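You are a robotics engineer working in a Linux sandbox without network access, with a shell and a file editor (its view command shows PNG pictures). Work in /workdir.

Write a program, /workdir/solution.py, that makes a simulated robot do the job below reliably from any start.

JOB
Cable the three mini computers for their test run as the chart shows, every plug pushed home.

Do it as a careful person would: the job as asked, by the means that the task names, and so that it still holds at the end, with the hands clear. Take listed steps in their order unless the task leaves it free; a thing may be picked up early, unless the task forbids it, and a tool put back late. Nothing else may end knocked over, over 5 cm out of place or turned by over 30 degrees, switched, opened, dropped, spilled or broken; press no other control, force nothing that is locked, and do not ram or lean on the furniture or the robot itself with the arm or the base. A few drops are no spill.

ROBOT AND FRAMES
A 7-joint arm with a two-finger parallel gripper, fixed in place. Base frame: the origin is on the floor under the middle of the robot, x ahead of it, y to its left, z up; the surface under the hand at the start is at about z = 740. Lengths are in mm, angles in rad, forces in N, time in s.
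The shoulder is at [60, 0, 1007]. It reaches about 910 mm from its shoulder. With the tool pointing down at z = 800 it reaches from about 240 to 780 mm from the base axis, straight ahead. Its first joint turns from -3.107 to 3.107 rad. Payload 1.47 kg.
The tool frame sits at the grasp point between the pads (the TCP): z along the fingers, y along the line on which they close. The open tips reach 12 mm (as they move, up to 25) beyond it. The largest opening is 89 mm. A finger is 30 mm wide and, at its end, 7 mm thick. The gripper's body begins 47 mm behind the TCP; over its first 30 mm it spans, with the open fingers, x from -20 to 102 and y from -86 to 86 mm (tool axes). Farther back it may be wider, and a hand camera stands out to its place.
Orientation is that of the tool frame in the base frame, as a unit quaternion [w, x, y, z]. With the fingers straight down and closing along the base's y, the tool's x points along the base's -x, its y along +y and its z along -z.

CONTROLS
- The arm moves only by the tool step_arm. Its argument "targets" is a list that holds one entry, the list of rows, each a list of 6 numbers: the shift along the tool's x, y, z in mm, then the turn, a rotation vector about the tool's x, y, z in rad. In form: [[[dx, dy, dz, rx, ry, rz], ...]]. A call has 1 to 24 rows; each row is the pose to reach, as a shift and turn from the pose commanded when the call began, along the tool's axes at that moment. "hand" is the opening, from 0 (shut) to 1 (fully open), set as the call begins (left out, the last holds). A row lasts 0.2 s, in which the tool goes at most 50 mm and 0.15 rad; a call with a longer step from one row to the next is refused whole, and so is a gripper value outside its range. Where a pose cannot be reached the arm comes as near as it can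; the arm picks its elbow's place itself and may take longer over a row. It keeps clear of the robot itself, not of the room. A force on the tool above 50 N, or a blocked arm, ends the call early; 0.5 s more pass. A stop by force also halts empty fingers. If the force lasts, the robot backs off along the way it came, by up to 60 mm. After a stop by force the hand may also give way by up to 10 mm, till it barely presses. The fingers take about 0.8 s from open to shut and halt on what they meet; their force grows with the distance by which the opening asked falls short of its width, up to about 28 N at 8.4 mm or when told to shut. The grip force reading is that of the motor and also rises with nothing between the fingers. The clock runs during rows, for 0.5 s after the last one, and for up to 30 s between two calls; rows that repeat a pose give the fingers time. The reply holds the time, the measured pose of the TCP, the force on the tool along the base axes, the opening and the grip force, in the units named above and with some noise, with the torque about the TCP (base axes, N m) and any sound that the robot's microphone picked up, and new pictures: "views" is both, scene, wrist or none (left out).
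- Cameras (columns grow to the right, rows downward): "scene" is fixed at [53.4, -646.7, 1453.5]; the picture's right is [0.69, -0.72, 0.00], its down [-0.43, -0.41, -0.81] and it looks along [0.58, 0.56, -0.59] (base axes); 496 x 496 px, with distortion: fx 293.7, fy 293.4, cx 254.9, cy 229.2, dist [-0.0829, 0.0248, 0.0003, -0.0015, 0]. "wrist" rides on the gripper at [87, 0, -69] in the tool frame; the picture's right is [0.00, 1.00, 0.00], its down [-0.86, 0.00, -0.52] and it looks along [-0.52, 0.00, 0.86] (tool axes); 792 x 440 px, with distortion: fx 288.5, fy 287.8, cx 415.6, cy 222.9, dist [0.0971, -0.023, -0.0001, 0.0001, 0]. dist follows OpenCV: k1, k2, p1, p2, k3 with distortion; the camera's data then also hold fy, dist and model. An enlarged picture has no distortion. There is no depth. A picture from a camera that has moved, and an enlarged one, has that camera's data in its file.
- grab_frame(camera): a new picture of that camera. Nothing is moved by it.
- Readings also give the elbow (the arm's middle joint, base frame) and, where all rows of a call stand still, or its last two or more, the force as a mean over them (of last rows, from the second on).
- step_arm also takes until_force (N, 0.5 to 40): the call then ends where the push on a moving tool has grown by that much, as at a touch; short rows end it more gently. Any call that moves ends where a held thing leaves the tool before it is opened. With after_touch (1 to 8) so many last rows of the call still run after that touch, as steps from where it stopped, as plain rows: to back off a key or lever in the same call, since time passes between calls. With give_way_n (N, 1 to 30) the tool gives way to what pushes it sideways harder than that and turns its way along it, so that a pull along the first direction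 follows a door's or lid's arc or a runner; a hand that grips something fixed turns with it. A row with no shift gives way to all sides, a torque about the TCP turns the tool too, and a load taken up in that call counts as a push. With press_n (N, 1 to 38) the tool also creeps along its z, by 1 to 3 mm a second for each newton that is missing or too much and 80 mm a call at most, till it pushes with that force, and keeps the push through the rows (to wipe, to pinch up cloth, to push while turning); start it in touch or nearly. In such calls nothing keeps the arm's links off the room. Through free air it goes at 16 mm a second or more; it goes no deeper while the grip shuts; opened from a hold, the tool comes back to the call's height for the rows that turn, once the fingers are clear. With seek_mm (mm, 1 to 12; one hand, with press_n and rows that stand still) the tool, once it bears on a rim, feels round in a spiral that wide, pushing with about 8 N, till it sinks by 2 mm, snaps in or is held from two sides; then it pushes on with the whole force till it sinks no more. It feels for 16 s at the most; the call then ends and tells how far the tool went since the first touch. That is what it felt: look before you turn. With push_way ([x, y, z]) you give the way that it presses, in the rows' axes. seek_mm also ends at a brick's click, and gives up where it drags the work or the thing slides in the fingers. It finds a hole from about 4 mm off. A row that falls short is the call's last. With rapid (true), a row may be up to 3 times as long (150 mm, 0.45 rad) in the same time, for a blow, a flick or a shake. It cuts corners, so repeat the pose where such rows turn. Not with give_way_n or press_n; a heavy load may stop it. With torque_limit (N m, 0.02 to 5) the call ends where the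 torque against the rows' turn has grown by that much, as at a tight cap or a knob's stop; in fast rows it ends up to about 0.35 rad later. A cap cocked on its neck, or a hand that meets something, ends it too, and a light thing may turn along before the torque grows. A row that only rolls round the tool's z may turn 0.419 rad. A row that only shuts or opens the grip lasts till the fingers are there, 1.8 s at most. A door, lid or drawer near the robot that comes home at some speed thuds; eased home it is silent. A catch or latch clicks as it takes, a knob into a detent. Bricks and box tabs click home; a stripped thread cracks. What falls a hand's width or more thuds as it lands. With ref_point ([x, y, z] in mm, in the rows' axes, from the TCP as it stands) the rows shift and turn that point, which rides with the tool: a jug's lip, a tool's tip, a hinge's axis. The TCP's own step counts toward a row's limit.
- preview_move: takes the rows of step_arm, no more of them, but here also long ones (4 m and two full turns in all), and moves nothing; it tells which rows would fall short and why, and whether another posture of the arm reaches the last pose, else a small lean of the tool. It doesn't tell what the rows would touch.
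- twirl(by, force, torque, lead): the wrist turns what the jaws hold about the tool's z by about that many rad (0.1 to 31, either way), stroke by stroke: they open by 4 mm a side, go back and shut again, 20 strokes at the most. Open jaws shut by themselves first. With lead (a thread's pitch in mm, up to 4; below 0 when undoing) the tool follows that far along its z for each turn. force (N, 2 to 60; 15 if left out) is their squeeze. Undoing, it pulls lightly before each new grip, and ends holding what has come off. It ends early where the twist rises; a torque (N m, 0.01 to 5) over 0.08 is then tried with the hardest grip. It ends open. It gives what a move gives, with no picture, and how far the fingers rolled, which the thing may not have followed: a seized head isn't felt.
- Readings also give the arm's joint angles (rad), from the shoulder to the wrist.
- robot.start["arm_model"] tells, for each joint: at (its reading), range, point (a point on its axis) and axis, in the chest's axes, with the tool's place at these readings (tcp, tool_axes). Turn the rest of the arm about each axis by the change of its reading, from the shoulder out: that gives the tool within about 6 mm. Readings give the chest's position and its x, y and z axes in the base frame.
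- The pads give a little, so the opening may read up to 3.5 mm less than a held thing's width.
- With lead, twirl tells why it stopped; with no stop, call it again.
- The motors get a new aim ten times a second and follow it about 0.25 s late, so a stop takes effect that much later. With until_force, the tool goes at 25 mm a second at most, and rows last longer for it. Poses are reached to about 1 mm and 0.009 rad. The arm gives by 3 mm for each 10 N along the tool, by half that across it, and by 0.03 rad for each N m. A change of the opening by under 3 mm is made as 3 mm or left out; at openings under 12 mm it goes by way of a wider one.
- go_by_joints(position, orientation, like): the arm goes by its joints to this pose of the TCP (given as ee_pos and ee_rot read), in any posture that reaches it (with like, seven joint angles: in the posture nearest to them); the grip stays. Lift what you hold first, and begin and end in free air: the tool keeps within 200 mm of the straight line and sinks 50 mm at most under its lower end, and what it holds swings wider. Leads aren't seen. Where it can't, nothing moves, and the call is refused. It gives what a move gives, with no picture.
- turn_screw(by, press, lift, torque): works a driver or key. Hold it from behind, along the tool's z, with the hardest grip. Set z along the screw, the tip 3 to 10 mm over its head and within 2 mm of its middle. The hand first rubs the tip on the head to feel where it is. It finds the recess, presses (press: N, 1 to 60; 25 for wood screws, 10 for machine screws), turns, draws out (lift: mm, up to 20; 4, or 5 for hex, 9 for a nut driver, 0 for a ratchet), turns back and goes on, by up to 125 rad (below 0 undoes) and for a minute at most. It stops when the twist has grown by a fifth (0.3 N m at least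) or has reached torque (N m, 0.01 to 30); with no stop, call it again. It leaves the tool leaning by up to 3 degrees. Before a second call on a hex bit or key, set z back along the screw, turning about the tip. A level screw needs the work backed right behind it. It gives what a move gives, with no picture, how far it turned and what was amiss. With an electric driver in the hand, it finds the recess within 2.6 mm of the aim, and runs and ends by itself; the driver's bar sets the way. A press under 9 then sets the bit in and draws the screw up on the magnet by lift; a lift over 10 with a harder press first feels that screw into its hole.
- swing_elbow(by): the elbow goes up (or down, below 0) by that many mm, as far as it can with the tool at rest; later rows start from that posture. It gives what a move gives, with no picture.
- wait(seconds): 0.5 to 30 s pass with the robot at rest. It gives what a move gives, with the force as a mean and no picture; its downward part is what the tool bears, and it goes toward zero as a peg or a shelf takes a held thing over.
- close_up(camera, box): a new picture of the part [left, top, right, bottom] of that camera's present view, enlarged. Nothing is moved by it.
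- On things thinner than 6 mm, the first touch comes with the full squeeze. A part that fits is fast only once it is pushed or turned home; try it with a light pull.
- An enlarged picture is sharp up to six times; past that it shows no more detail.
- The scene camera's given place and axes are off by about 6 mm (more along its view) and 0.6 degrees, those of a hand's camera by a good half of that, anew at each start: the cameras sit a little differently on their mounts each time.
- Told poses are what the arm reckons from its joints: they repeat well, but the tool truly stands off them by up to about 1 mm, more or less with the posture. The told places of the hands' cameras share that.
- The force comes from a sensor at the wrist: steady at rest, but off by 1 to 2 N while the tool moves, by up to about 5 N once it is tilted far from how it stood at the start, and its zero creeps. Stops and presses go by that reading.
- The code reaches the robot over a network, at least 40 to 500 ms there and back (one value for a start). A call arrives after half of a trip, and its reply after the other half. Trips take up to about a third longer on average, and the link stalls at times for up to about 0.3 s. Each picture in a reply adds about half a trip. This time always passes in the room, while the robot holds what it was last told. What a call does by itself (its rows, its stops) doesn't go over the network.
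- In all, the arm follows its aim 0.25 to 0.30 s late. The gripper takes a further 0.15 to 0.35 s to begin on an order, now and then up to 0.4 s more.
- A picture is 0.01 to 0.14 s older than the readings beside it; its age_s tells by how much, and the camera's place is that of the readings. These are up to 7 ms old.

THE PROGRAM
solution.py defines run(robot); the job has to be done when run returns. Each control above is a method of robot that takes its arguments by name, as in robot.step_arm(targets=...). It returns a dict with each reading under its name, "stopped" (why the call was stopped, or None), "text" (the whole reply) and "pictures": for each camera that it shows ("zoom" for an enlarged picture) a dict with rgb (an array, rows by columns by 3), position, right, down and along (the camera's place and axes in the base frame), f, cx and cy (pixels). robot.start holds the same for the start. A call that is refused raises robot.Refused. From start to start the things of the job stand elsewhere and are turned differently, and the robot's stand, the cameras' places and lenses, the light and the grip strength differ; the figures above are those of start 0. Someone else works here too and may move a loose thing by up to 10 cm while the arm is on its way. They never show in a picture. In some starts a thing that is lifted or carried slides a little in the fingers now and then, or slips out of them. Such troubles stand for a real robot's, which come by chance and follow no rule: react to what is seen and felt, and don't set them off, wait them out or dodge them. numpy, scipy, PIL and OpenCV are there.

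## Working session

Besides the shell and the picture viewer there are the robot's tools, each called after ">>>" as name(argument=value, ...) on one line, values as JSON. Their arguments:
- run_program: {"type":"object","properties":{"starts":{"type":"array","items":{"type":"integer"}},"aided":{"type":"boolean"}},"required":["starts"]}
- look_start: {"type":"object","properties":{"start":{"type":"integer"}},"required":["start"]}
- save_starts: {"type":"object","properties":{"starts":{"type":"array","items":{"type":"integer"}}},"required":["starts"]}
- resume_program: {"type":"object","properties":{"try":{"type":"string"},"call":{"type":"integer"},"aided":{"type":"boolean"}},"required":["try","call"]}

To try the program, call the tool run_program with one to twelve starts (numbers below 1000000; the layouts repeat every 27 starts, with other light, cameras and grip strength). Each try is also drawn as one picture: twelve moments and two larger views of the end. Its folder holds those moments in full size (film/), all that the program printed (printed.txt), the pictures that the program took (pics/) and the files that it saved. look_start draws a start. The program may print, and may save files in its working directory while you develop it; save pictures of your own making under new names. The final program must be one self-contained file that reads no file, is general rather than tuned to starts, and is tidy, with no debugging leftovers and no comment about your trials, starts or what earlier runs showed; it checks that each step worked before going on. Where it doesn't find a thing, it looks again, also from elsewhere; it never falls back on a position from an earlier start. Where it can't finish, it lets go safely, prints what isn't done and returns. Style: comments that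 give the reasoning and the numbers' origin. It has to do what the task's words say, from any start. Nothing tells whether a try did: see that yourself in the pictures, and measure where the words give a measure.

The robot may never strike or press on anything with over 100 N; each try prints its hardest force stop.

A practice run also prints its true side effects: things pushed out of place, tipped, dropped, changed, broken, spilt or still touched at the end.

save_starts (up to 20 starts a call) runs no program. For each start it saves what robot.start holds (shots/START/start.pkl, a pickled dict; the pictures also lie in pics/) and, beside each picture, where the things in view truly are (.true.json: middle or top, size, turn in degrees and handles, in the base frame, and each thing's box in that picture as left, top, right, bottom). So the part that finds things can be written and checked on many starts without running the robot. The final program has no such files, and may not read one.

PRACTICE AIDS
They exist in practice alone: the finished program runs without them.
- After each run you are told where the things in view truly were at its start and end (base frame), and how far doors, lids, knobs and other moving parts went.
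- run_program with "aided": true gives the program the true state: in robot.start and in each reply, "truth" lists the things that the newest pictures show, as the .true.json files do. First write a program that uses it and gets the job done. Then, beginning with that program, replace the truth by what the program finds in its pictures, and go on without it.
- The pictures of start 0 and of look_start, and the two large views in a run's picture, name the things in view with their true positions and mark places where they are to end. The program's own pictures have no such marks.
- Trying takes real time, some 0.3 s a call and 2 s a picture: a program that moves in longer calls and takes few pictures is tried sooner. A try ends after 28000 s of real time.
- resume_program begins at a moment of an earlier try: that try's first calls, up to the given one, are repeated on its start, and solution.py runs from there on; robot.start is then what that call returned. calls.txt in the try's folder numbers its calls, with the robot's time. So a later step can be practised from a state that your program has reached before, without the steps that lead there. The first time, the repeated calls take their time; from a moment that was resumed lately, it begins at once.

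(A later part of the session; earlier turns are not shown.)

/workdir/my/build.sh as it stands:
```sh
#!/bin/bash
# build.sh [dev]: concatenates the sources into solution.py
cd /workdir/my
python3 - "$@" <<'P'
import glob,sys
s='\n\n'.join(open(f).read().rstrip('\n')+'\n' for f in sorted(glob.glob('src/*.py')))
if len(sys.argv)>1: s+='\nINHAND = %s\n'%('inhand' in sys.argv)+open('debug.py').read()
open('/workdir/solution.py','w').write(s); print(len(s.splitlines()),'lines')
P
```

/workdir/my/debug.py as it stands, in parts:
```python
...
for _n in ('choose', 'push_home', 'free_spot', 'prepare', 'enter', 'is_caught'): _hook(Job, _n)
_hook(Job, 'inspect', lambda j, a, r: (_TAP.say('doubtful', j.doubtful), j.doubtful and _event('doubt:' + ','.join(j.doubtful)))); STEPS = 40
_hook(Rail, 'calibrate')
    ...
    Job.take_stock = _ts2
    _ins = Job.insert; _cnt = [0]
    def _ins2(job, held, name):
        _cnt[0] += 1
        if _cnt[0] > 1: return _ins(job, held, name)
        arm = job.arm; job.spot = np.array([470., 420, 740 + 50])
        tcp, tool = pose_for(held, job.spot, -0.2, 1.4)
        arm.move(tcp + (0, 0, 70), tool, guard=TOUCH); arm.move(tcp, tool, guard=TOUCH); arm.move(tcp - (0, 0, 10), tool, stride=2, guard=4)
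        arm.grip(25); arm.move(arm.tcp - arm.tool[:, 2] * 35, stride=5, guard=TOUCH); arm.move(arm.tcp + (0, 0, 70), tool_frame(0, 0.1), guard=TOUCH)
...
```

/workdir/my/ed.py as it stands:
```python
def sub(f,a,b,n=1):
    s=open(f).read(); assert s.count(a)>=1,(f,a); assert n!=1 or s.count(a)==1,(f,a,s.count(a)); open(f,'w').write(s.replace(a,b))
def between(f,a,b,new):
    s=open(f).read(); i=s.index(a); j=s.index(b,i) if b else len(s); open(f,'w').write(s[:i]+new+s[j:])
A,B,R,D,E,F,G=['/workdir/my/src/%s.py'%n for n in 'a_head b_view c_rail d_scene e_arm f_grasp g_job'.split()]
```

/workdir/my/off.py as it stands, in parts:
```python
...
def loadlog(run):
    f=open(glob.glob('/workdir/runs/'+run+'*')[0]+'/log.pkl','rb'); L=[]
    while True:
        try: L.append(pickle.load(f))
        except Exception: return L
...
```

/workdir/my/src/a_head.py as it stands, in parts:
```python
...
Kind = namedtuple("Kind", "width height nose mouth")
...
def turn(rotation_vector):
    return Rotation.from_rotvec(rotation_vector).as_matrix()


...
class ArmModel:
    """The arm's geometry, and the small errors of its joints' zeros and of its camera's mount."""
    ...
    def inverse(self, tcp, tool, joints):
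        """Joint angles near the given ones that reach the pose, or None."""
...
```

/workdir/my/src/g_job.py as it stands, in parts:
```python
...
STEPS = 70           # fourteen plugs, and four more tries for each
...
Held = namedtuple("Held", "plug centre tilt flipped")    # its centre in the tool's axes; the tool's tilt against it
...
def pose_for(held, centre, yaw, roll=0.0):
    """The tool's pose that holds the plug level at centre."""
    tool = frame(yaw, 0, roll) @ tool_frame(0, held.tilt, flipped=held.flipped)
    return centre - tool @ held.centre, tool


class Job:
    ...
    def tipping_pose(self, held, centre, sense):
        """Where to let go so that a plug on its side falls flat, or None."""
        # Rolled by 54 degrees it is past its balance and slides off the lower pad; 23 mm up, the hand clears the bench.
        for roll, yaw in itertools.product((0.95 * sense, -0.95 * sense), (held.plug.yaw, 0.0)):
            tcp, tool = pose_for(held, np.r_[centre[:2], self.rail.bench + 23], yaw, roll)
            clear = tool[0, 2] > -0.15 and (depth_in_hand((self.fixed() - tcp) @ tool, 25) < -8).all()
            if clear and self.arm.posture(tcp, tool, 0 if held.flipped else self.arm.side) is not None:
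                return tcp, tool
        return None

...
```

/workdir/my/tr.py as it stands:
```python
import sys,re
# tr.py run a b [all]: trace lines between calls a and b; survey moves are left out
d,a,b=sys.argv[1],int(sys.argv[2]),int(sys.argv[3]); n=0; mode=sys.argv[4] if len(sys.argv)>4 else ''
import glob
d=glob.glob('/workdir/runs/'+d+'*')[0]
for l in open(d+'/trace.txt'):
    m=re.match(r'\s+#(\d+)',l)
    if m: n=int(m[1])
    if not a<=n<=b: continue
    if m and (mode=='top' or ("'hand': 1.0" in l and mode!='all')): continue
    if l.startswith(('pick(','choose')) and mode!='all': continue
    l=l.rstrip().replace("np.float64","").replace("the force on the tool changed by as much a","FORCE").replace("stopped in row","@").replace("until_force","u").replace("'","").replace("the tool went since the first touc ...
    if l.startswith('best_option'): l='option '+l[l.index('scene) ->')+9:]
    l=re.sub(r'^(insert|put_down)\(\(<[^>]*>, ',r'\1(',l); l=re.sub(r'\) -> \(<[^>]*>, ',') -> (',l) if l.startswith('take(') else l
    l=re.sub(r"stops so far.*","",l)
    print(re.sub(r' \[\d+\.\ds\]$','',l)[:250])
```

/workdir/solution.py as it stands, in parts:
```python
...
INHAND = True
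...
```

```bash
cd /workdir/my; grep -v '^      #' ../runs/020_start50/trace.txt | grep -v '^choose\|^free_spot\|^pick' | sed 's/\[\[.*//' | cut -c1-240; python tr.py 020_start50 47 56 all | grep '#' | cut -c1-170
```

```text
take_stock(12 views, (2, 3, 4, 5, 6)) -> (scene, (Lead(<yellow [490.7 373.2 746.1] y14 p0 r0 s0.94 > <yellow [522.5 312.5 746.1] y5 p0 r-0 s0.90 > n87))) [3.5s]
prepare() -> True [4.9s]
take_stock(6 views, (2), 342.82) -> (scene, (Lead(<yellow [490.5 373.3 746.1] y13 p0 r0 s0.91 > <yellow [522.5 312.5 746.1] y5 p-0 r0 s0.83 > n86))) [1.9s]
TRUTH [490.0, 372.0, 746.0] -77.0
TRUTH [522.0, 312.0, 746.0] -86.0
best_option(MONITOR VIDEO-GREEN VIDEO, Lead(<yellow [490.5 373.3 746.1] y13 p0 r0 s0.91 > <yellow [522.5 312.5 746.1] y5 p-0 r0 s0.83 > n86), scene) -> (2.92, <yellow [490.5 373.3 746.1] y13 p0 r0 s0.91 >, MONITOR VIDEO, -1, <grasp c2.0 b6 
take(<yellow [490.5 373.3 746.1] y13 p0 r0 s0.92 >, <grasp c2.0 b6 (5, 5) t0.24  e[36.  0.]>) -> (<yellow [490.5 373.3 746.1] y13 p0 r0 s0.92 >, [-5.8  0.  25.2], 0.24, False) [0.0s]
take_stock(6 views, (2), 366.27) -> (scene, (Lead(<yellow [506.4 458.3 746.1] y22 p0 r-0 s0.91 > <yellow [523.6 315.  746.1] y-21 p0 r0 s0.83 > n86))) [2.7s]
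TRUTH [506.0, 458.0, 746.0] -68.0
TRUTH [523.0, 314.0, 746.0] -111.0
best_option(MONITOR VIDEO-GREEN VIDEO, Lead(<yellow [506.4 458.3 746.1] y22 p0 r-0 s0.91 > <yellow [523.6 315.  746.1] y-21 p0 r0 s0.83 > n86), scene) -> (1.32, <yellow [506.4 458.3 746.1] y22 p0 r-0 s0.91 >, MONITOR VIDEO, -1, <grasp c0.5 
take(<yellow [506.4 458.3 746.1] y22 p0 r-0 s0.92 >, <grasp c0.5 b6 (5, 5) t0.24  e[0. 0.]>) -> (<yellow [506.4 458.3 746.1] y22 p0 r-0 s0.92 >, [-6.3 -0.  24.2], 0.24, False) [0.0s]
enter([645.3 426.5 810.3], 
 [-0.   1.   0. ]
 [-0.2  0.  -1. ]], [1. 0. 0.], [-0.2 -1.3 -0.5]) -> True [0.0s]
push_home([1. 0. 0.], [-0.2 -1.3 -0.5]) -> True [0.0s]
insert((<yellow [506.4 458.3 746.1] y22 p0 r-0 s0.92 >, [-6.3 -0.  24.2], 0.24, False), MONITOR VIDEO) -> True [0.0s]
take_stock(6 views, (2), 315.00) -> (scene, (Lead(<yellow [665.2 426.5 787.1] y0 p0 r0 s0.90 MONITOR VIDEO> <yellow [523.6 314.6 746.1] y-22 p0 r-0 s0.84 > n87))) [2.3s]
TRUTH [664.0, 425.0, 787.0] -90.0
TRUTH [523.0, 314.0, 746.0] -111.0
best_option(MONITOR VIDEO-GREEN VIDEO, Lead(<yellow [665.2 426.5 787.1] y0 p0 r0 s0.90 MONITOR VIDEO> <yellow [523.6 314.6 746.1] y-22 p0 r-0 s0.84 > n87), scene) -> (9.72, <yellow [523.6 314.6 746.1] y-22 p0 r-0 s0.84 >, GREEN VIDEO, -1, <
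take(<yellow [471.9 346.  742.3] y-39 p-0 r0 s0.00 >, <grasp c0.2 b0 (5, 5) t0.08  e[0. 0.]>) -> (<yellow [471.9 346.  742.3] y-39 p-0 r0 s0.00 >, [ 0.3  0.  24.1], 0.08, False) [0.0s]
pull_out(Lead(<yellow [665.2 426.5 787.1] y0 p0 r0 s0.90 MONITOR VIDEO> <yellow [490.4 364.2 746.1] y-22 p0 r-0 s0.84 > n87), <yellow [490.4 364.2 746.1] y-22 p0 r-0 s0.84 >, scene) -> True [0.3s]
take_stock(6 views, (2), 364.24) -> (scene, (Lead(<yellow [665.2 426.5 787.1] y0 p0 r0 s0.90 MONITOR VIDEO> <yellow [465.2 325.6 746.1] y-95 p0 r0 s0.92 > n87))) [4.7s]
TRUTH [664.0, 425.0, 787.0] -91.0
TRUTH [465.0, 325.0, 746.0] 175.0
best_option(MONITOR VIDEO-GREEN VIDEO, Lead(<yellow [665.2 426.5 787.1] y0 p0 r0 s0.90 MONITOR VIDEO> <yellow [465.2 325.6 746.1] y-95 p0 r0 s0.92 > n87), scene) -> (3.08, <yellow [465.2 325.6 746.1] y-95 p0 r0 s0.92 >, GREEN VIDEO, -1, <gr
take(<yellow [465.3 325.8 746.1] y-95 p0 r0 s0.92 >, <grasp c1.4 b6 (5, 5) t0.08  e[17. 17.]>) -> (<yellow [465.3 325.8 746.1] y-95 p0 r0 s0.92 >, [-6.8  0.  21.5], 0.08, False) [0.0s]
enter([649.3  59.5 809.2], 
 [-0.   1.   0. ]
 [-0.1  0.  -1. ]], [1. 0. 0.], [-0.8 -0.6 -0.4]) -> True [0.0s]
push_home([1. 0. 0.], [-0.8 -0.6 -0.4]) -> True [0.0s]
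insert((<yellow [465.3 325.8 746.1] y-95 p0 r0 s0.92 >, [-6.8  0.  21.5], 0.08, False), GREEN VIDEO) -> True [0.1s]
#47 1295s {u: 5.0} [514.6, 370.5, 853.8] F [-0.6, -1.0, -0.7] op 21.1 j 0.482 -2.396   
#48 1299s {u: 5.0} [454.8, 399.1, 864.4] F [-1.4, -2.8, -0.2] op 21.1 j -0.456 -2.615   
#49 1303s {u: 5.0} [453.2, 400.3, 833.6] F [-1.3, -2.8, -0.1] op 21.1 j -0.428 -2.632  @ 2: the arm was blocked (forearm on something  
#50 1306s {u: 4} [452.7, 401.1, 837.7] F [-1.4, -2.4, -0.1] op 20.8 j -0.422 -2.615  @ 10: the arm was blocked (forearm on something 
#51 1308s {hand: 0.28} [452.8, 401.1, 837.5] F [-1.3, -2.7, 0.2] op 24.8 j -0.422 -2.615   heard: thud 
#52 1310s {u: 5.0} [438.1, 369.8, 842.6] F [-1.2, -2.6, 0.0] op 24.8 j -0.51 -2.601   
#53 1313s {u: 5.0} [438.4, 369.7, 912.6] F [-0.4, -0.9, -0.3] op 24.8 j -0.077 -2.056   
#54 1314s {hand: 0.33} [438.2, 369.9, 912.6] F [-0.5, -0.6, -0.6] op 30.1 j -0.077 -2.056   
#55 1316s {hand: 1.0} [437.7, 369.6, 874.5] F [-0.8, -0.6, -0.7] op 88.3 j -0.035 -2.0   
#56 1317s {hand: 1.0} [548.0, 310.3, 879.4] F [-1.3, 0.1, -0.6] op 88.3 j -0.026 -2.361   
```

```bash
cd /workdir/my; cat > t12.py <<'E'
from off import *
L=loadlog('020_start50'); m=ArmModel(L[0][2])
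def pts(j):
    axes,shift,P=np.eye(3),np.zeros(3),[]
    for p,a,s in zip(m.points,m.axes,turn(m.axes*(j-m.zero)[:,None])):
        P.append(axes@p+shift); shift,axes=shift+axes@(p-s@p),axes@s
    return np.array(P)
for n in (47,48,49,50,53):
    r=L[n][2]; j=np.array(r['joint angles']); print(n,j,r['elbow'],r['stopped']); print(pts(j)[3:].round().tolist())
j0=np.array(L[47][2]['joint angles'])
held=Held(None,np.array([-6,0,24.]),0.24,False)
for roll in (1.4,0.95,0.8,0.65,-0.65,-0.8,-0.95):
  for yaw in (-0.2,0.3):
    tcp,tool=pose_for(held,np.array([470,420,763.]),yaw,roll)
    j=m.inverse(tcp,tool,j0)
    print(roll,yaw,None if j is None else (j,pts(j)[3:].round().tolist()))
E
python t12.py
```

```text
47 [ 0.48  0.4   0.24  1.94 -0.35  0.63 -2.4 ] [196.2, 86.2, 1257.1] None
[[196.0, 85.0, 1257.0], [415.0, 295.0, 1079.0], [415.0, 295.0, 1079.0], [479.0, 362.0, 999.0]]
48 [-0.46  1.3   1.03  2.46 -0.5  -0.9  -2.62] [339.9, -87.1, 1059.8] None
[[340.0, -87.0, 1059.0], [289.0, 201.0, 865.0], [289.0, 201.0, 865.0], [391.0, 265.0, 889.0]]
49 [-0.43  1.39  0.96  2.41 -0.58 -0.92 -2.63] [345.0, -82.9, 1030.1] stopped in row 2: the arm was blocked (forearm on something outside); the commanded pose is now the measured one
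[[345.0, -83.0, 1030.0], [287.0, 202.0, 832.0], [287.0, 202.0, 832.0], [390.0, 266.0, 857.0]]
50 [-0.42  1.39  0.96  2.41 -0.6  -0.92 -2.62] [344.9, -81.1, 1030.9] stopped in row 10: the arm was blocked (forearm on something outside); the commanded pose is now the measured one
[[345.0, -81.0, 1031.0], [288.0, 202.0, 832.0], [288.0, 202.0, 832.0], [389.0, 267.0, 859.0]]
53 [-0.08  0.33  0.96  1.96 -0.43  0.96 -2.06] [187.0, 33.0, 1274.0] None
[[187.0, 33.0, 1274.0], [378.0, 302.0, 1154.0], [378.0, 302.0, 1154.0], [423.0, 369.0, 1061.0]]
1.4 -0.2 (array([-0.43,  1.61,  0.88,  2.28, -0.71, -0.87, -2.7 ]), [[342.0, -85.0, 963.0], [287.0, 205.0, 772.0], [287.0, 205.0, 772.0], [391.0, 268.0, 791.0]])
1.4 0.3 None
0.95 -0.2 (array([-0.06,  0.91,  0.76,  2.4 , -0.14, -0.76, -2.45]), [[317.0, 20.0, 1156.0], [300.0, 220.0, 868.0], [300.0, 220.0, 868.0], [397.0, 296.0, 860.0]])
0.95 0.3 (array([-0.53,  1.2 ,  1.08,  2.23, -0.31, -0.02, -2.97]), [[327.0, -103.0, 1089.0], [394.0, 181.0, 895.0], [394.0, 181.0, 895.0], [465.0, 276.0, 860.0]])
0.8 -0.2 (array([ 0.14,  0.71,  0.6 ,  2.39, -0.06, -0.59, -2.31]), [[277.0, 59.0, 1202.0], [309.0, 230.0, 896.0], [309.0, 230.0, 896.0], [400.0, 312.0, 880.0]])
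0.8 0.3 (array([-0.4 ,  0.98,  1.02,  2.24, -0.14, -0.03, -2.97]), [[316.0, -60.0, 1146.0], [388.0, 202.0, 924.0], [388.0, 202.0, 924.0], [460.0, 291.0, 880.0]])
0.65 -0.2 (array([ 0.4 ,  0.56,  0.35,  2.35, -0.09, -0.39, -2.13]), [[234.0, 93.0, 1230.0], [322.0, 242.0, 925.0], [322.0, 242.0, 925.0], [404.0, 330.0, 896.0]])
0.65 0.3 (array([-0.23,  0.78,  0.92,  2.23,  0.02, -0.  , -2.97]), [[293.0, -11.0, 1192.0], [380.0, 227.0, 949.0], [380.0, 227.0, 949.0], [455.0, 309.0, 896.0]])
-0.65 -0.2 (array([ 0.98,  1.14,  0.06,  0.86, -0.5 ,  1.68, -1.91]), [[217.0, 241.0, 1081.0], [396.0, 535.0, 1010.0], [396.0, 535.0, 1010.0], [444.0, 529.0, 896.0]])
-0.65 0.3 (array([ 0.98,  0.82,  0.11,  1.47, -0.75,  1.26, -2.08]), [[195.0, 209.0, 1169.0], [339.0, 484.0, 1004.0], [339.0, 484.0, 1004.0], [395.0, 503.0, 896.0]])
-0.8 -0.2 None
-0.8 0.3 (array([ 1.04,  0.94,  0.08,  1.31, -0.79,  1.43, -2.1 ]), [[190.0, 232.0, 1139.0], [327.0, 518.0, 986.0], [327.0, 518.0, 986.0], [389.0, 521.0, 880.0]])
-0.95 -0.2 None
-0.95 0.3 (array([ 1.11,  1.07,  0.05,  1.13, -0.82,  1.6 , -2.15]), [[183.0, 254.0, 1101.0], [315.0, 547.0, 961.0], [315.0, 547.0, 961.0], [385.0, 536.0, 860.0]])
```

```bash
cd /workdir/my; python - <<'E'
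from ed import *
between(G,"        # Rolled by 54 degrees","            tcp, tool = pose_for(held, np.r_[centre[:2], self.rail.bench + 23]","""        # Rolled by 49 degrees it is past its balance.  23 mm up, hand and forearm still clear the bench.
        for roll, yaw in itertools.product((0.85 * sense, -0.85 * sense), (held.plug.yaw, 0.0)):
""")
between('debug.py',"    _ins = Job.insert;","    STEPS = 4","""    _ins = Job.insert; _cnt = [0]
    def _ins2(job, held, name):
        _cnt[0] += 1
        held.plug.kind = Kind(21.0, 21.0, 8.0, (7.7, 2.9))
        return False
    Job.insert = _ins2
""")
sub('debug.py',"    STEPS = 4","    STEPS = 2")
E
./build.sh dev inhand
```

```text
1676 lines
```

>>> resume_program(try="016_start50", call=541)

```text
start 50: the program ran to its end; ended at 1386 s after 86 calls; force stops 0; side effects: none; picture: runs/021_start50/film.png
truly, at the start (base frame, mm): yellow video lead middle [451.0, 334.0, 744.0]; yellow video plug middle [562.0, 407.0, 746.0], turned -64.0 degrees; yellow video plug middle [572.0, 366.0, 746.0], turned -63.0 degrees; red network lead middle [432.0, 263.0, 745.0]; red network plug middle [547.0, 276.0, 746.0], turned -96.0 degrees; red network plug middle [555.0, 237.0, 746.0], turned -93.0 degrees; green network lead middle [488.0, 143.0, 743.0]; green network plug middle [603.0, 168.0, 746.0], turned -80.0 degrees; green network plug middle [611.0, 127.0, 746.0], turned -80.0 degrees; blue network lead middle [432.0, 32.0, 743.0]; blue network plug middle [529.0, 104.0, 746.0], turned -64.0 degrees; blue network plug middle [548.0, 66.0, 746.0], turned -63.0 degrees; black power lead middle [417.0, -55.0, 743.0]; black power plug middle [525.0, -3.0, 746.0], turned -75.0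 degrees; black power plug middle [536.0, -44.0, 746.0], turned -75.0 degrees; black power lead middle [401.0, -150.0, 743.0]
truly, at the end (base frame, mm): yellow video lead middle [423.0, 419.0, 743.0]; yellow video plug middle [555.0, 465.0, 746.0], turned -86.0 degrees; yellow video plug middle [526.0, 316.0, 746.0], turned -126.0 degrees; red network lead middle [554.0, 287.0, 765.0]; red network plug middle [667.0, 348.0, 788.0], turned -89.0 degrees; red network plug middle [667.0, 221.0, 788.0], turned -91.0 degrees; green network lead middle [564.0, 209.0, 766.0]; green network plug middle [667.0, 312.0, 788.0], turned -89.0 degrees; green network plug middle [667.0, 95.0, 788.0], turned -91.0 degrees; blue network lead middle [586.0, 122.0, 774.0]; blue network plug middle [667.0, 276.0, 788.0], turned -89.0 degrees; blue network plug middle [667.0, -32.0, 788.0], turned -91.0 degrees; black power lead middle [586.0, -7.0, 775.0]; black power plug middle [665.0, 149.0, 788.0], turned -89.0 degrees; black power plug middle [665.0, -163.0, 788.0], turned -91.0 degrees; black power lead middle [586.0, -86.0, 837.0]
Not done: MONITOR VIDEO to GREEN VIDEO
calls 86 clock 1385.8 tip@47 put_down@55 tip@67 put_down@75 END snaps=0@75 black:A5,A827,C4
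```

```bash
cd /workdir/my; python tr.py 021_start50 46 76 all | grep '#' | cut -c1-170; cat > t13.py <<'E'
exec(open('t12.py').read().split("for n in")[0].replace('020','021'))
for n in range(47,76):
    j=np.array(L[n][2]['joint angles']); print(n,pts(j)[4].round(),end='; ')
E
python t13.py
```

```text
#46 1290s {u: 5.0} [514.8, 370.5, 774.4] F [-0.6, -1.0, -0.7] op 20.8 j 0.541 -2.321   
#47 1294s {u: 5.0} [514.8, 370.8, 853.7] F [-0.7, -1.2, -0.8] op 20.8 j 0.485 -2.403   
#48 1296s {u: 5.0} [523.5, 394.1, 854.5] F [-0.9, -2.3, -0.3] op 20.8 j -0.489 -3.07   
#49 1300s {u: 4} [523.2, 393.1, 791.3] F [-1.1, -1.8, 0.1] op 20.8 j -0.445 -2.936   
#50 1302s {u: 4} [523.4, 393.2, 777.7] F [-1.2, -1.7, 0.2] op 20.8 j -0.457 -2.726   
#51 1303s {hand: 0.34} [523.4, 393.2, 777.8] F [-1.2, -1.6, 0.1] op 30.1 j -0.456 -2.726   
#52 1306s {u: 5.0} [520.7, 365.8, 799.8] F [-1.3, -2.1, 0.1] op 30.1 j -0.579 -2.728   
#53 1309s {u: 5.0} [521.2, 365.9, 870.0] F [-0.2, -0.9, -0.6] op 30.1 j 0.024 -2.241   
#54 1310s {hand: 0.39} [521.0, 365.6, 869.8] F [-0.6, -1.2, -0.5] op 34.7 j 0.028 -2.243   
#55 1312s {hand: 1.0} [521.4, 365.4, 874.5] F [-0.7, -1.2, -0.5] op 88.7 j 0.023 -2.246   
#56 1314s {hand: 1.0} [579.2, 307.6, 880.0] F [-1.1, 0.1, -0.9] op 88.7 j 0.07 -2.424   
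#57 1316s {hand: 1.0} [444.0, 237.9, 901.5] F [-0.8, 0.1, -1.0] op 88.7 j -0.347 -2.534   
#58 1318s {hand: 1.0} [436.3, 312.0, 921.9] F [-0.8, -0.2, -0.9] op 88.7 j -0.171 -2.353   
#59 1320s {hand: 1.0} [411.5, 472.6, 920.5] F [-1.1, 0.2, -0.8] op 88.7 j 0.311 -2.046   
#60 1322s {hand: 1.0} [464.2, 376.6, 880.0] F [-1.1, 0.1, -0.7] op 88.7 j 0.07 -2.218   
#61 1324s {hand: 1.0} [512.8, 457.7, 890.4] F [-0.8, -0.5, -0.3] op 88.7 j 0.351 -2.142   
#62 1328s {hand: 1.0} [502.6, 415.9, 849.3] F [-0.6, -1.1, -0.4] op 88.7 j 0.246 -1.936   
#63 1329s {hand: (0.35)} [502.6, 415.9, 849.3] F [-0.3, -0.9, -0.5] op 30.4 j 0.246 -1.936   
#64 1333s {u: 5.0} [518.5, 416.2, 783.9] F [-0.6, -1.1, -0.3] op 30.4 j 0.304 -1.874   
#65 1335s {u: 4} [522.0, 416.7, 768.5] F [-0.5, -0.9, -0.5] op 30.4 j 0.309 -1.873   
#66 1336s {hand: 0.0} [522.0, 416.7, 768.5] F [-0.5, -1.0, -0.4] op 20.8 j 0.309 -1.873   
#67 1340s {u: 5.0} [522.6, 417.0, 847.6] F [-0.5, -1.2, -0.8] op 20.8 j 0.253 -1.969   
#68 1342s {u: 5.0} [542.2, 440.0, 848.1] F [-0.9, -2.1, 0.3] op 20.8 j -0.281 -2.192   
#69 1345s {u: 4} [542.3, 440.2, 790.8] F [-1.1, -1.9, 0.2] op 20.8 j -0.19 -2.213   
#70 1348s {u: 4} [543.2, 440.3, 778.0] F [-1.1, -2.0, 0.0] op 20.8 j -0.173 -2.22   
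#71 1349s {hand: 0.34} [542.3, 440.6, 778.0] F [-1.1, -2.0, 0.0] op 30.1 j -0.171 -2.218   
#72 1351s {u: 5.0} [535.0, 414.5, 799.9] F [-1.2, -2.4, -0.1] op 30.1 j -0.288 -2.21   
#73 1355s {u: 5.0} [535.3, 414.7, 869.4] F [-0.5, -1.3, -0.4] op 30.1 j 0.244 -2.025   
#74 1356s {hand: 0.39} [535.5, 414.5, 869.5] F [-0.4, -1.2, -0.7] op 34.7 j 0.244 -2.025   
#75 1358s {hand: 1.0} [535.1, 414.7, 875.5] F [-0.5, -1.5, -0.8] op 88.7 j 0.243 -2.032   
#76 1358s {} [534.8, 413.6, 899.1] F [-0.6, -1.4, -0.8] op 88.7 j 0.23 -2.058   
47 [ 416.  296. 1080.]; 48 [431. 198. 995.]; 49 [435. 191. 926.]; 50 [442. 181. 901.]; 51 [442. 181. 902.]; 52 [439. 154. 924.]; 53 [ 434.  283. 1098.]; 54 [ 434.  285. 1099.]; 55 [ 433.  284. 1103.]; 56 [ 583.  259. 1134.]; 57 [ 444.  194. 1156.]; 58 [ 445.  257. 1174.]; 59 [ 439.  405. 1169.]; 60 [ 480.  317. 1130.]; 61 [ 496.  393. 1139.]; 62 [ 421.  341. 1082.]; 63 [ 421.  341. 1082.]; 64 [ 439.  341. 1018.]; 65 [ 446.  340. 1003.]; 66 [ 446.  340. 1003.]; 67 [ 439.  343. 1081.]; 68 [450. 223. 953.]; 69 [449. 224. 896.]; 70 [449. 224. 883.]; 71 [449. 224. 883.]; 72 [442. 197. 904.]; 73 [ 448.  342. 1101.]; 74 [ 448.  342. 1101.]; 75 [ 447.  343. 1107.]; 
```

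```bash
cd /workdir/my; python - <<'E'
from ed import *
between('debug.py',"if INHAND:\n","_work = Job.work","")
E
cp -r src src_v7; ./build.sh dev
```

```text
1653 lines
```

>>> run_program(starts=[51,52,53,54,55,56,57,58])

```text
start 51: the program ran to its end; ended at 954 s after 439 calls; force stops 0; side effects: none; picture: runs/022_start51/film.png
truly, at the start (base frame, mm): yellow video lead middle [436.0, 346.0, 743.0]; yellow video plug middle [556.0, 298.0, 746.0], turned -121.0 degrees; yellow video plug middle [534.0, 262.0, 746.0], turned -121.0 degrees; red network lead middle [388.0, 227.0, 743.0]; red network plug middle [503.0, 190.0, 746.0], turned -118.0 degrees; red network plug middle [483.0, 153.0, 746.0], turned -118.0 degrees; green network lead middle [499.0, 147.0, 747.0]; green network plug middle [616.0, 172.0, 746.0], turned -87.0 degrees; green network plug middle [618.0, 130.0, 746.0], turned -87.0 degrees; blue network lead middle [441.0, 64.0, 743.0]; blue network plug middle [551.0, 14.0, 746.0], turned -124.0 degrees; blue network plug middle [528.0, -20.0, 746.0], turned -124.0 degrees; black power lead middle [449.0, -205.0, 743.0]; black power plug middle [551.0, -142.0, 746.0], turned -68.0 degrees; black power plug middle [566.0, -181.0, 746.0], turned -68.0 degrees; black power lead middle [457.0, -287.0, 743.0]
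truly, at the end (base frame, mm): yellow video lead middle [590.0, 141.0, 779.0]; yellow video plug middle [665.0, 324.0, 788.0], turned -89.0 degrees; yellow video plug middle [665.0, -42.0, 788.0], turned -91.0 degrees; red network lead middle [552.0, 185.0, 771.0]; red network plug middle [667.0, 248.0, 788.0], turned -90.0 degrees; red network plug middle [667.0, 121.0, 788.0], turned -90.0 degrees; green network lead middle [562.0, 103.0, 764.0]; green network plug middle [667.0, 212.0, 788.0], turned -90.0 degrees; green network plug middle [667.0, -6.0, 788.0], turned -91.0 degrees; blue network lead middle [586.0, 21.0, 774.0]; blue network plug middle [667.0, 176.0, 788.0], turned -89.0 degrees; blue network plug middle [667.0, -133.0, 788.0], turned -91.0 degrees; black power lead middle [586.0, -106.0, 778.0]; black power plug middle [665.0, 49.0, 788.0], turned -89.0 degrees; black power plug middle [665.0, -264.0, 788.0], turned -91.0 degrees; black power lead middle [565.0, -188.0, 767.0]
calls 439 clock 953.8 END snaps=14@428 black:A6,B6,C579

start 52: the program ran to its end; ended at 1198 s after 564 calls; force stops 0; side effects: none; picture: runs/022_start52/film.png
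truly, at the start (base frame, mm): yellow video lead middle [344.0, 309.0, 743.0]; yellow video plug middle [441.0, 394.0, 746.0], turned -58.0 degrees; yellow video plug middle [464.0, 358.0, 746.0], turned -58.0 degrees; red network lead middle [348.0, 128.0, 744.0]; red network plug middle [409.0, 229.0, 746.0], turned -46.0 degrees; red network plug middle [456.0, 194.0, 746.0], turned -54.0 degrees; green network lead middle [309.0, 86.0, 746.0]; green network plug middle [415.0, 143.0, 747.0], turned -71.0 degrees; green network plug middle [428.0, 104.0, 746.0], turned -76.0 degrees; blue network lead middle [369.0, -31.0, 743.0]; blue network plug middle [489.0, -5.0, 746.0], turned -87.0 degrees; blue network plug middle [486.0, -47.0, 746.0], turned -87.0 degrees; black power lead middle [291.0, -89.0, 744.0]; black power plug middle [410.0, -65.0, 747.0], turned -87.0 degrees; black power plug middle [406.0, -111.0, 747.0], turned -89.0 degrees; black power lead middle [409.0, -103.0, 743.0]
truly, at the end (base frame, mm): yellow video lead middle [491.0, 190.0, 781.0]; yellow video plug middle [565.0, 8.0, 788.0], turned -90.0 degrees; red network lead middle [464.0, 199.0, 766.0]; red network plug middle [567.0, 298.0, 788.0], turned -89.0 degrees; red network plug middle [567.0, 171.0, 788.0], turned -89.0 degrees; green network lead middle [465.0, 163.0, 768.0]; green network plug middle [567.0, 262.0, 788.0], turned -89.0 degrees; green network plug middle [567.0, 45.0, 788.0], turned -91.0 degrees; blue network lead middle [485.0, 74.0, 775.0]; blue network plug middle [567.0, 226.0, 788.0], turned -89.0 degrees; blue network plug middle [567.0, -82.0, 788.0], turned -91.0 degrees; black power lead middle [464.0, -138.0, 766.0]; black power plug middle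 [565.0, -28.0, 788.0], turned -90.0 degrees; black power plug middle [565.0, -250.0, 788.0], turned -90.0 degrees; black power lead middle [488.0, -57.0, 775.0]; black power plug middle [565.0, 99.0, 788.0], turned -89.0 degrees
calls 564 clock 1198.1 press_again@143 pull_out@320 take-fail@397 pick-fail@397 press_again@453 pull_out@493 doubt:GREEN VIDEO@535 press_again@553 END snaps=14@553 black:A5,B5,C4

start 53: the program ran to its end; ended at 1121 s after 482 calls; force stops 0; side effects: none; picture: runs/022_start53/film.png
truly, at the start (base frame, mm): yellow video lead middle [429.0, 302.0, 743.0]; yellow video plug middle [557.0, 286.0, 746.0], turned -107.0 degrees; yellow video plug middle [545.0, 245.0, 746.0], turned -107.0 degrees; red network lead middle [403.0, 178.0, 743.0]; red network plug middle [514.0, 130.0, 746.0], turned -123.0 degrees; red network plug middle [491.0, 95.0, 746.0], turned -123.0 degrees; green network lead middle [355.0, 41.0, 743.0]; green network plug middle [475.0, 21.0, 746.0], turned -110.0 degrees; green network plug middle [461.0, -19.0, 746.0], turned -110.0 degrees; blue network lead middle [471.0, -45.0, 743.0]; blue network plug middle [582.0, 6.0, 746.0], turned -98.0 degrees; blue network plug middle [576.0, -35.0, 746.0], turned -98.0 degrees; black power lead middle [391.0, -186.0, 743.0]; black power plug middle [509.0, -169.0, 746.0], turned -92.0 degrees; black power plug middle [507.0, -211.0, 746.0], turned -92.0 degrees; black power lead middle [466.0, -273.0, 743.0]
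truly, at the end (base frame, mm): yellow video lead middle [540.0, 91.0, 779.0]; yellow video plug middle [615.0, 275.0, 788.0], turned -89.0 degrees; yellow video plug middle [615.0, -91.0, 788.0], turned -91.0 degrees; red network lead middle [504.0, 134.0, 764.0]; red network plug middle [617.0, 198.0, 788.0], turned -90.0 degrees; red network plug middle [617.0, 71.0, 788.0], turned -90.0 degrees; green network lead middle [514.0, 54.0, 766.0]; green network plug middle [617.0, 162.0, 788.0], turned -90.0 degrees; green network plug middle [617.0, -55.0, 788.0], turned -90.0 degrees; blue network lead middle [541.0, -31.0, 772.0]; blue network plug middle [617.0, 126.0, 788.0], turned -90.0 degrees; blue network plug middle [617.0, -182.0, 788.0], turned -91.0 degrees; black power lead middle [536.0, -156.0, 777.0]; black power plug middle [615.0, -1.0, 788.0], turned -89.0 degrees; black power plug middle [615.0, -313.0, 788.0], turned -91.0 degrees; black power lead middle [504.0, -319.0, 765.0]
calls 482 clock 1120.6 pull_out@430 END snaps=14@474 black:A6,B231,C5

start 54: the program ran to its end; ended at 1070 s after 444 calls; force stops 0; side effects: none; picture: runs/022_start54/film.png
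truly, at the start (base frame, mm): yellow video lead middle [444.0, 256.0, 743.0]; yellow video plug middle [573.0, 260.0, 746.0], turned -98.0 degrees; yellow video plug middle [567.0, 218.0, 746.0], turned -98.0 degrees; red network lead middle [457.0, 113.0, 743.0]; red network plug middle [570.0, 157.0, 746.0], turned -79.0 degrees; red network plug middle [578.0, 116.0, 746.0], turned -79.0 degrees; green network lead middle [483.0, 14.0, 743.0]; green network plug middle [604.0, 22.0, 746.0], turned -96.0 degrees; green network plug middle [600.0, -19.0, 746.0], turned -96.0 degrees; blue network lead middle [409.0, -110.0, 743.0]; blue network plug middle [526.0, -78.0, 746.0], turned -85.0 degrees; blue network plug middle [529.0, -120.0, 746.0], turned -85.0 degrees; black power lead middle [493.0, -160.0, 743.0]; black power plug middle [614.0, -152.0, 746.0], turned -103.0 degrees; black power plug middle [604.0, -193.0, 746.0], turned -103.0 degrees; black power lead middle [497.0, -261.0, 743.0]
truly, at the end (base frame, mm): yellow video lead middle [590.0, 91.0, 778.0]; yellow video plug middle [665.0, 274.0, 788.0], turned -89.0 degrees; yellow video plug middle [665.0, -92.0, 788.0], turned -91.0 degrees; red network lead middle [554.0, 131.0, 764.0]; red network plug middle [667.0, 198.0, 788.0], turned -89.0 degrees; red network plug middle [667.0, 71.0, 788.0], turned -90.0 degrees; green network lead middle [564.0, 53.0, 766.0]; green network plug middle [667.0, 162.0, 788.0], turned -89.0 degrees; green network plug middle [667.0, -56.0, 788.0], turned -91.0 degrees; blue network lead middle [585.0, -28.0, 778.0]; blue network plug middle [667.0, 126.0, 788.0], turned -90.0 degrees; blue network plug middle [667.0, -183.0, 788.0], turned -91.0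 degrees; black power lead middle [587.0, -156.0, 775.0]; black power plug middle [665.0, -2.0, 788.0], turned -88.0 degrees; black power plug middle [665.0, -314.0, 788.0], turned -91.0 degrees; black power lead middle [555.0, -311.0, 763.0]
calls 444 clock 1070.3 pull_out@397 END snaps=14@436 black:A6,C220,C5

start 55: the program ran to its end; ended at 1002 s after 458 calls; force stops 0; side effects: none; picture: runs/022_start55/film.png
truly, at the start (base frame, mm): yellow video lead middle [420.0, 409.0, 743.0]; yellow video plug middle [541.0, 456.0, 746.0], turned -78.0 degrees; yellow video plug middle [549.0, 414.0, 746.0], turned -78.0 degrees; red network lead middle [460.0, 283.0, 743.0]; red network plug middle [581.0, 276.0, 746.0], turned -103.0 degrees; red network plug middle [571.0, 235.0, 746.0], turned -103.0 degrees; green network lead middle [348.0, 158.0, 744.0]; green network plug middle [465.0, 185.0, 746.0], turned -89.0 degrees; green network plug middle [469.0, 146.0, 747.0], turned -86.0 degrees; blue network lead middle [408.0, 127.0, 744.0]; blue network plug middle [523.0, 87.0, 746.0], turned -119.0 degrees; blue network plug middle [500.0, 51.0, 746.0], turned -117.0 degrees; black power lead middle [424.0, -2.0, 743.0]; black power plug middle [544.0, -5.0, 746.0], turned -102.0 degrees; black power plug middle [535.0, -47.0, 746.0], turned -102.0 degrees; black power lead middle [429.0, -134.0, 743.0]
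truly, at the end (base frame, mm): yellow video lead middle [540.0, 241.0, 780.0]; yellow video plug middle [615.0, 425.0, 788.0], turned -89.0 degrees; yellow video plug middle [615.0, 59.0, 788.0], turned -91.0 degrees; red network lead middle [504.0, 284.0, 764.0]; red network plug middle [617.0, 348.0, 788.0], turned -89.0 degrees; red network plug middle [617.0, 221.0, 788.0], turned -90.0 degrees; green network lead middle [513.0, 204.0, 766.0]; green network plug middle [617.0, 312.0, 788.0], turned -89.0 degrees; green network plug middle [617.0, 94.0, 788.0], turned -91.0 degrees; blue network lead middle [535.0, 122.0, 776.0]; blue network plug middle [617.0, 276.0, 788.0], turned -89.0 degrees; blue network plug middle [617.0, -32.0, 788.0], turned -91.0 degrees; black power lead middle [514.0, -88.0, 766.0]; black power plug middle [615.0, 22.0, 788.0], turned -89.0 degrees; black power plug middle [615.0, -199.0, 788.0], turned -91.0 degrees; black power lead middle [538.0, -6.0, 777.0]
calls 458 clock 1002.3 pull_out@410 END snaps=14@447 black:A5,B6,C4

start 56: the program ran to its end; ended at 1220 s after 463 calls; force stops 0; side effects: none; picture: runs/022_start56/film.png
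truly, at the start (base frame, mm): yellow video lead middle [377.0, 252.0, 743.0]; yellow video plug middle [497.0, 298.0, 746.0], turned -79.0 degrees; yellow video plug middle [506.0, 256.0, 746.0], turned -79.0 degrees; red network lead middle [441.0, 181.0, 743.0]; red network plug middle [562.0, 193.0, 746.0], turned -95.0 degrees; red network plug middle [558.0, 151.0, 746.0], turned -95.0 degrees; green network lead middle [456.0, -2.0, 743.0]; green network plug middle [565.0, 50.0, 746.0], turned -75.0 degrees; green network plug middle [576.0, 9.0, 746.0], turned -75.0 degrees; blue network lead middle [466.0, -111.0, 743.0]; blue network plug middle [585.0, -90.0, 746.0], turned -90.0 degrees; blue network plug middle [585.0, -132.0, 746.0], turned -90.0 degrees; black power lead middle [422.0, -226.0, 744.0]; black power plug middle [532.0, -170.0, 746.0], turned -71.0 degrees; black power plug middle [535.0, -211.0, 746.0], turned -69.0 degrees; black power lead middle [401.0, -286.0, 744.0]
truly, at the end (base frame, mm): yellow video lead middle [540.0, 91.0, 781.0]; yellow video plug middle [615.0, 275.0, 788.0], turned -89.0 degrees; yellow video plug middle [615.0, -91.0, 788.0], turned -91.0 degrees; red network lead middle [504.0, 133.0, 764.0]; red network plug middle [617.0, 198.0, 788.0], turned -89.0 degrees; red network plug middle [617.0, 71.0, 788.0], turned -90.0 degrees; green network lead middle [514.0, 53.0, 766.0]; green network plug middle [617.0, 162.0, 788.0], turned -90.0 degrees; green network plug middle [617.0, -56.0, 788.0], turned -90.0 degrees; blue network lead middle [536.0, -28.0, 774.0]; blue network plug middle [617.0, 126.0, 788.0], turned -89.0 degrees; blue network plug middle [617.0, -182.0, 788.0], turned -91.0 degrees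; black power lead middle [536.0, -157.0, 774.0]; black power plug middle [615.0, -1.0, 788.0], turned -89.0 degrees; black power plug middle [615.0, -313.0, 788.0], turned -91.0 degrees; black power lead middle [515.0, -238.0, 767.0]
calls 463 clock 1219.8 insert-fail@212 put_down@214 END snaps=14@455 black:A5,B5,C5

start 57: the program ran to its end; ended at 1055 s after 462 calls; force stops 0; side effects: none; picture: runs/022_start57/film.png
truly, at the start (base frame, mm): yellow video lead middle [368.0, 199.0, 743.0]; yellow video plug middle [493.0, 231.0, 746.0], turned -85.0 degrees; yellow video plug middle [497.0, 189.0, 746.0], turned -85.0 degrees; red network lead middle [447.0, 56.0, 743.0]; red network plug middle [562.0, 94.0, 746.0], turned -82.0 degrees; red network plug middle [568.0, 53.0, 746.0], turned -82.0 degrees; green network lead middle [447.0, -28.0, 743.0]; green network plug middle [564.0, 6.0, 746.0], turned -84.0 degrees; green network plug middle [568.0, -35.0, 746.0], turned -84.0 degrees; blue network lead middle [432.0, -134.0, 743.0]; blue network plug middle [551.0, -112.0, 746.0], turned -90.0 degrees; blue network plug middle [551.0, -154.0, 746.0], turned -90.0 degrees; black power lead middle [444.0, -276.0, 743.0]; black power plug middle [551.0, -239.0, 746.0], turned -68.0 degrees; black power plug middle [567.0, -278.0, 746.0], turned -68.0 degrees; black power lead middle [355.0, -322.0, 743.0]
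truly, at the end (base frame, mm): yellow video lead middle [540.0, 41.0, 779.0]; yellow video plug middle [615.0, 225.0, 788.0], turned -89.0 degrees; yellow video plug middle [615.0, -141.0, 788.0], turned -91.0 degrees; red network lead middle [505.0, 80.0, 763.0]; red network plug middle [617.0, 148.0, 788.0], turned -89.0 degrees; red network plug middle [617.0, 21.0, 788.0], turned -90.0 degrees; green network lead middle [514.0, 4.0, 765.0]; green network plug middle [617.0, 112.0, 788.0], turned -90.0 degrees; green network plug middle [617.0, -105.0, 788.0], turned -91.0 degrees; blue network lead middle [536.0, -78.0, 773.0]; blue network plug middle [617.0, 76.0, 788.0], turned -89.0 degrees; blue network plug middle [617.0, -232.0, 788.0], turned -91.0 degrees; black power lead middle [537.0, -205.0, 773.0]; black power plug middle [615.0, -51.0, 788.0], turned -89.0 degrees; black power plug middle [615.0, -363.0, 788.0], turned -92.0 degrees; black power lead middle [514.0, -288.0, 770.0]
calls 462 clock 1054.5 END snaps=14@451 black:A6,B5,C4

start 58: the program ran to its end; ended at 2171 s after 765 calls; force stops 0; side effects: none; picture: runs/022_start58/film.png
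truly, at the start (base frame, mm): yellow video lead middle [402.0, 275.0, 743.0]; yellow video plug middle [522.0, 321.0, 746.0], turned -78.0 degrees; yellow video plug middle [531.0, 280.0, 746.0], turned -78.0 degrees; red network lead middle [320.0, 95.0, 743.0]; red network plug middle [418.0, 165.0, 746.0], turned -64.0 degrees; red network plug middle [436.0, 128.0, 746.0], turned -64.0 degrees; green network lead middle [407.0, -5.0, 748.0]; green network plug middle [503.0, 68.0, 747.0], turned -62.0 degrees; green network plug middle [523.0, 30.0, 746.0], turned -62.0 degrees; blue network lead middle [404.0, -37.0, 746.0]; blue network plug middle [525.0, -26.0, 747.0], turned -94.0 degrees; blue network plug middle [519.0, -54.0, 747.0], turned -87.0 degrees; black power lead middle [394.0, -61.0, 746.0]; black power plug middle [503.0, -110.0, 746.0], turned -124.0 degrees; black power plug middle [478.0, -145.0, 746.0], turned -125.0 degrees; black power lead middle [462.0, -282.0, 743.0]
truly, at the end (base frame, mm): yellow video lead middle [541.0, 137.0, 782.0]; yellow video plug middle [615.0, 325.0, 788.0], turned -89.0 degrees; yellow video plug middle [615.0, -42.0, 788.0], turned -90.0 degrees; red network lead middle [508.0, 178.0, 762.0]; red network plug middle [617.0, 249.0, 788.0], turned -92.0 degrees; red network plug middle [617.0, 121.0, 788.0], turned -90.0 degrees; green network lead middle [572.0, 50.0, 778.0]; green network plug middle [617.0, 211.0, 788.0], turned -88.0 degrees; green network plug middle [617.0, -6.0, 787.0], turned -90.0 degrees; blue network lead middle [554.0, -41.0, 767.0]; blue network plug middle [598.0, -98.0, 748.0], turned -148.0 degrees; blue network plug middle [617.0, -133.0, 788.0], turned -90.0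 degrees; black power lead middle [568.0, -82.0, 782.0]; black power plug middle [615.0, -263.0, 788.0], turned -94.0 degrees; black power lead middle [506.0, -252.0, 766.0]; black power plug middle [614.0, -205.0, 787.0], turned -89.0 degrees
Not done: NETWORK 3 to BLUE NET
calls 765 clock 2170.9 pull_out@77 flip@252 take-fail@354 pull_out@354 take-fail@369 pull_out@369 pull_out@396 survey_all@411 pull_out@565 pull_out@571 pull_out@577 pull_out@583 survey_all@598 pull_out@607 pull_out@613 pull_out@619 pull_out@625 survey_all@640 pull_out@649 pull_out@655 pull_out@661 pull_out@667 survey_all@682 pull_out@691 pull_out@697 pull_out@703 pull_out@709 survey_all@724 pull_out@739 pull_out@745 pull_out@757 END snaps=13@757 black:A4321,A1409,C6
```

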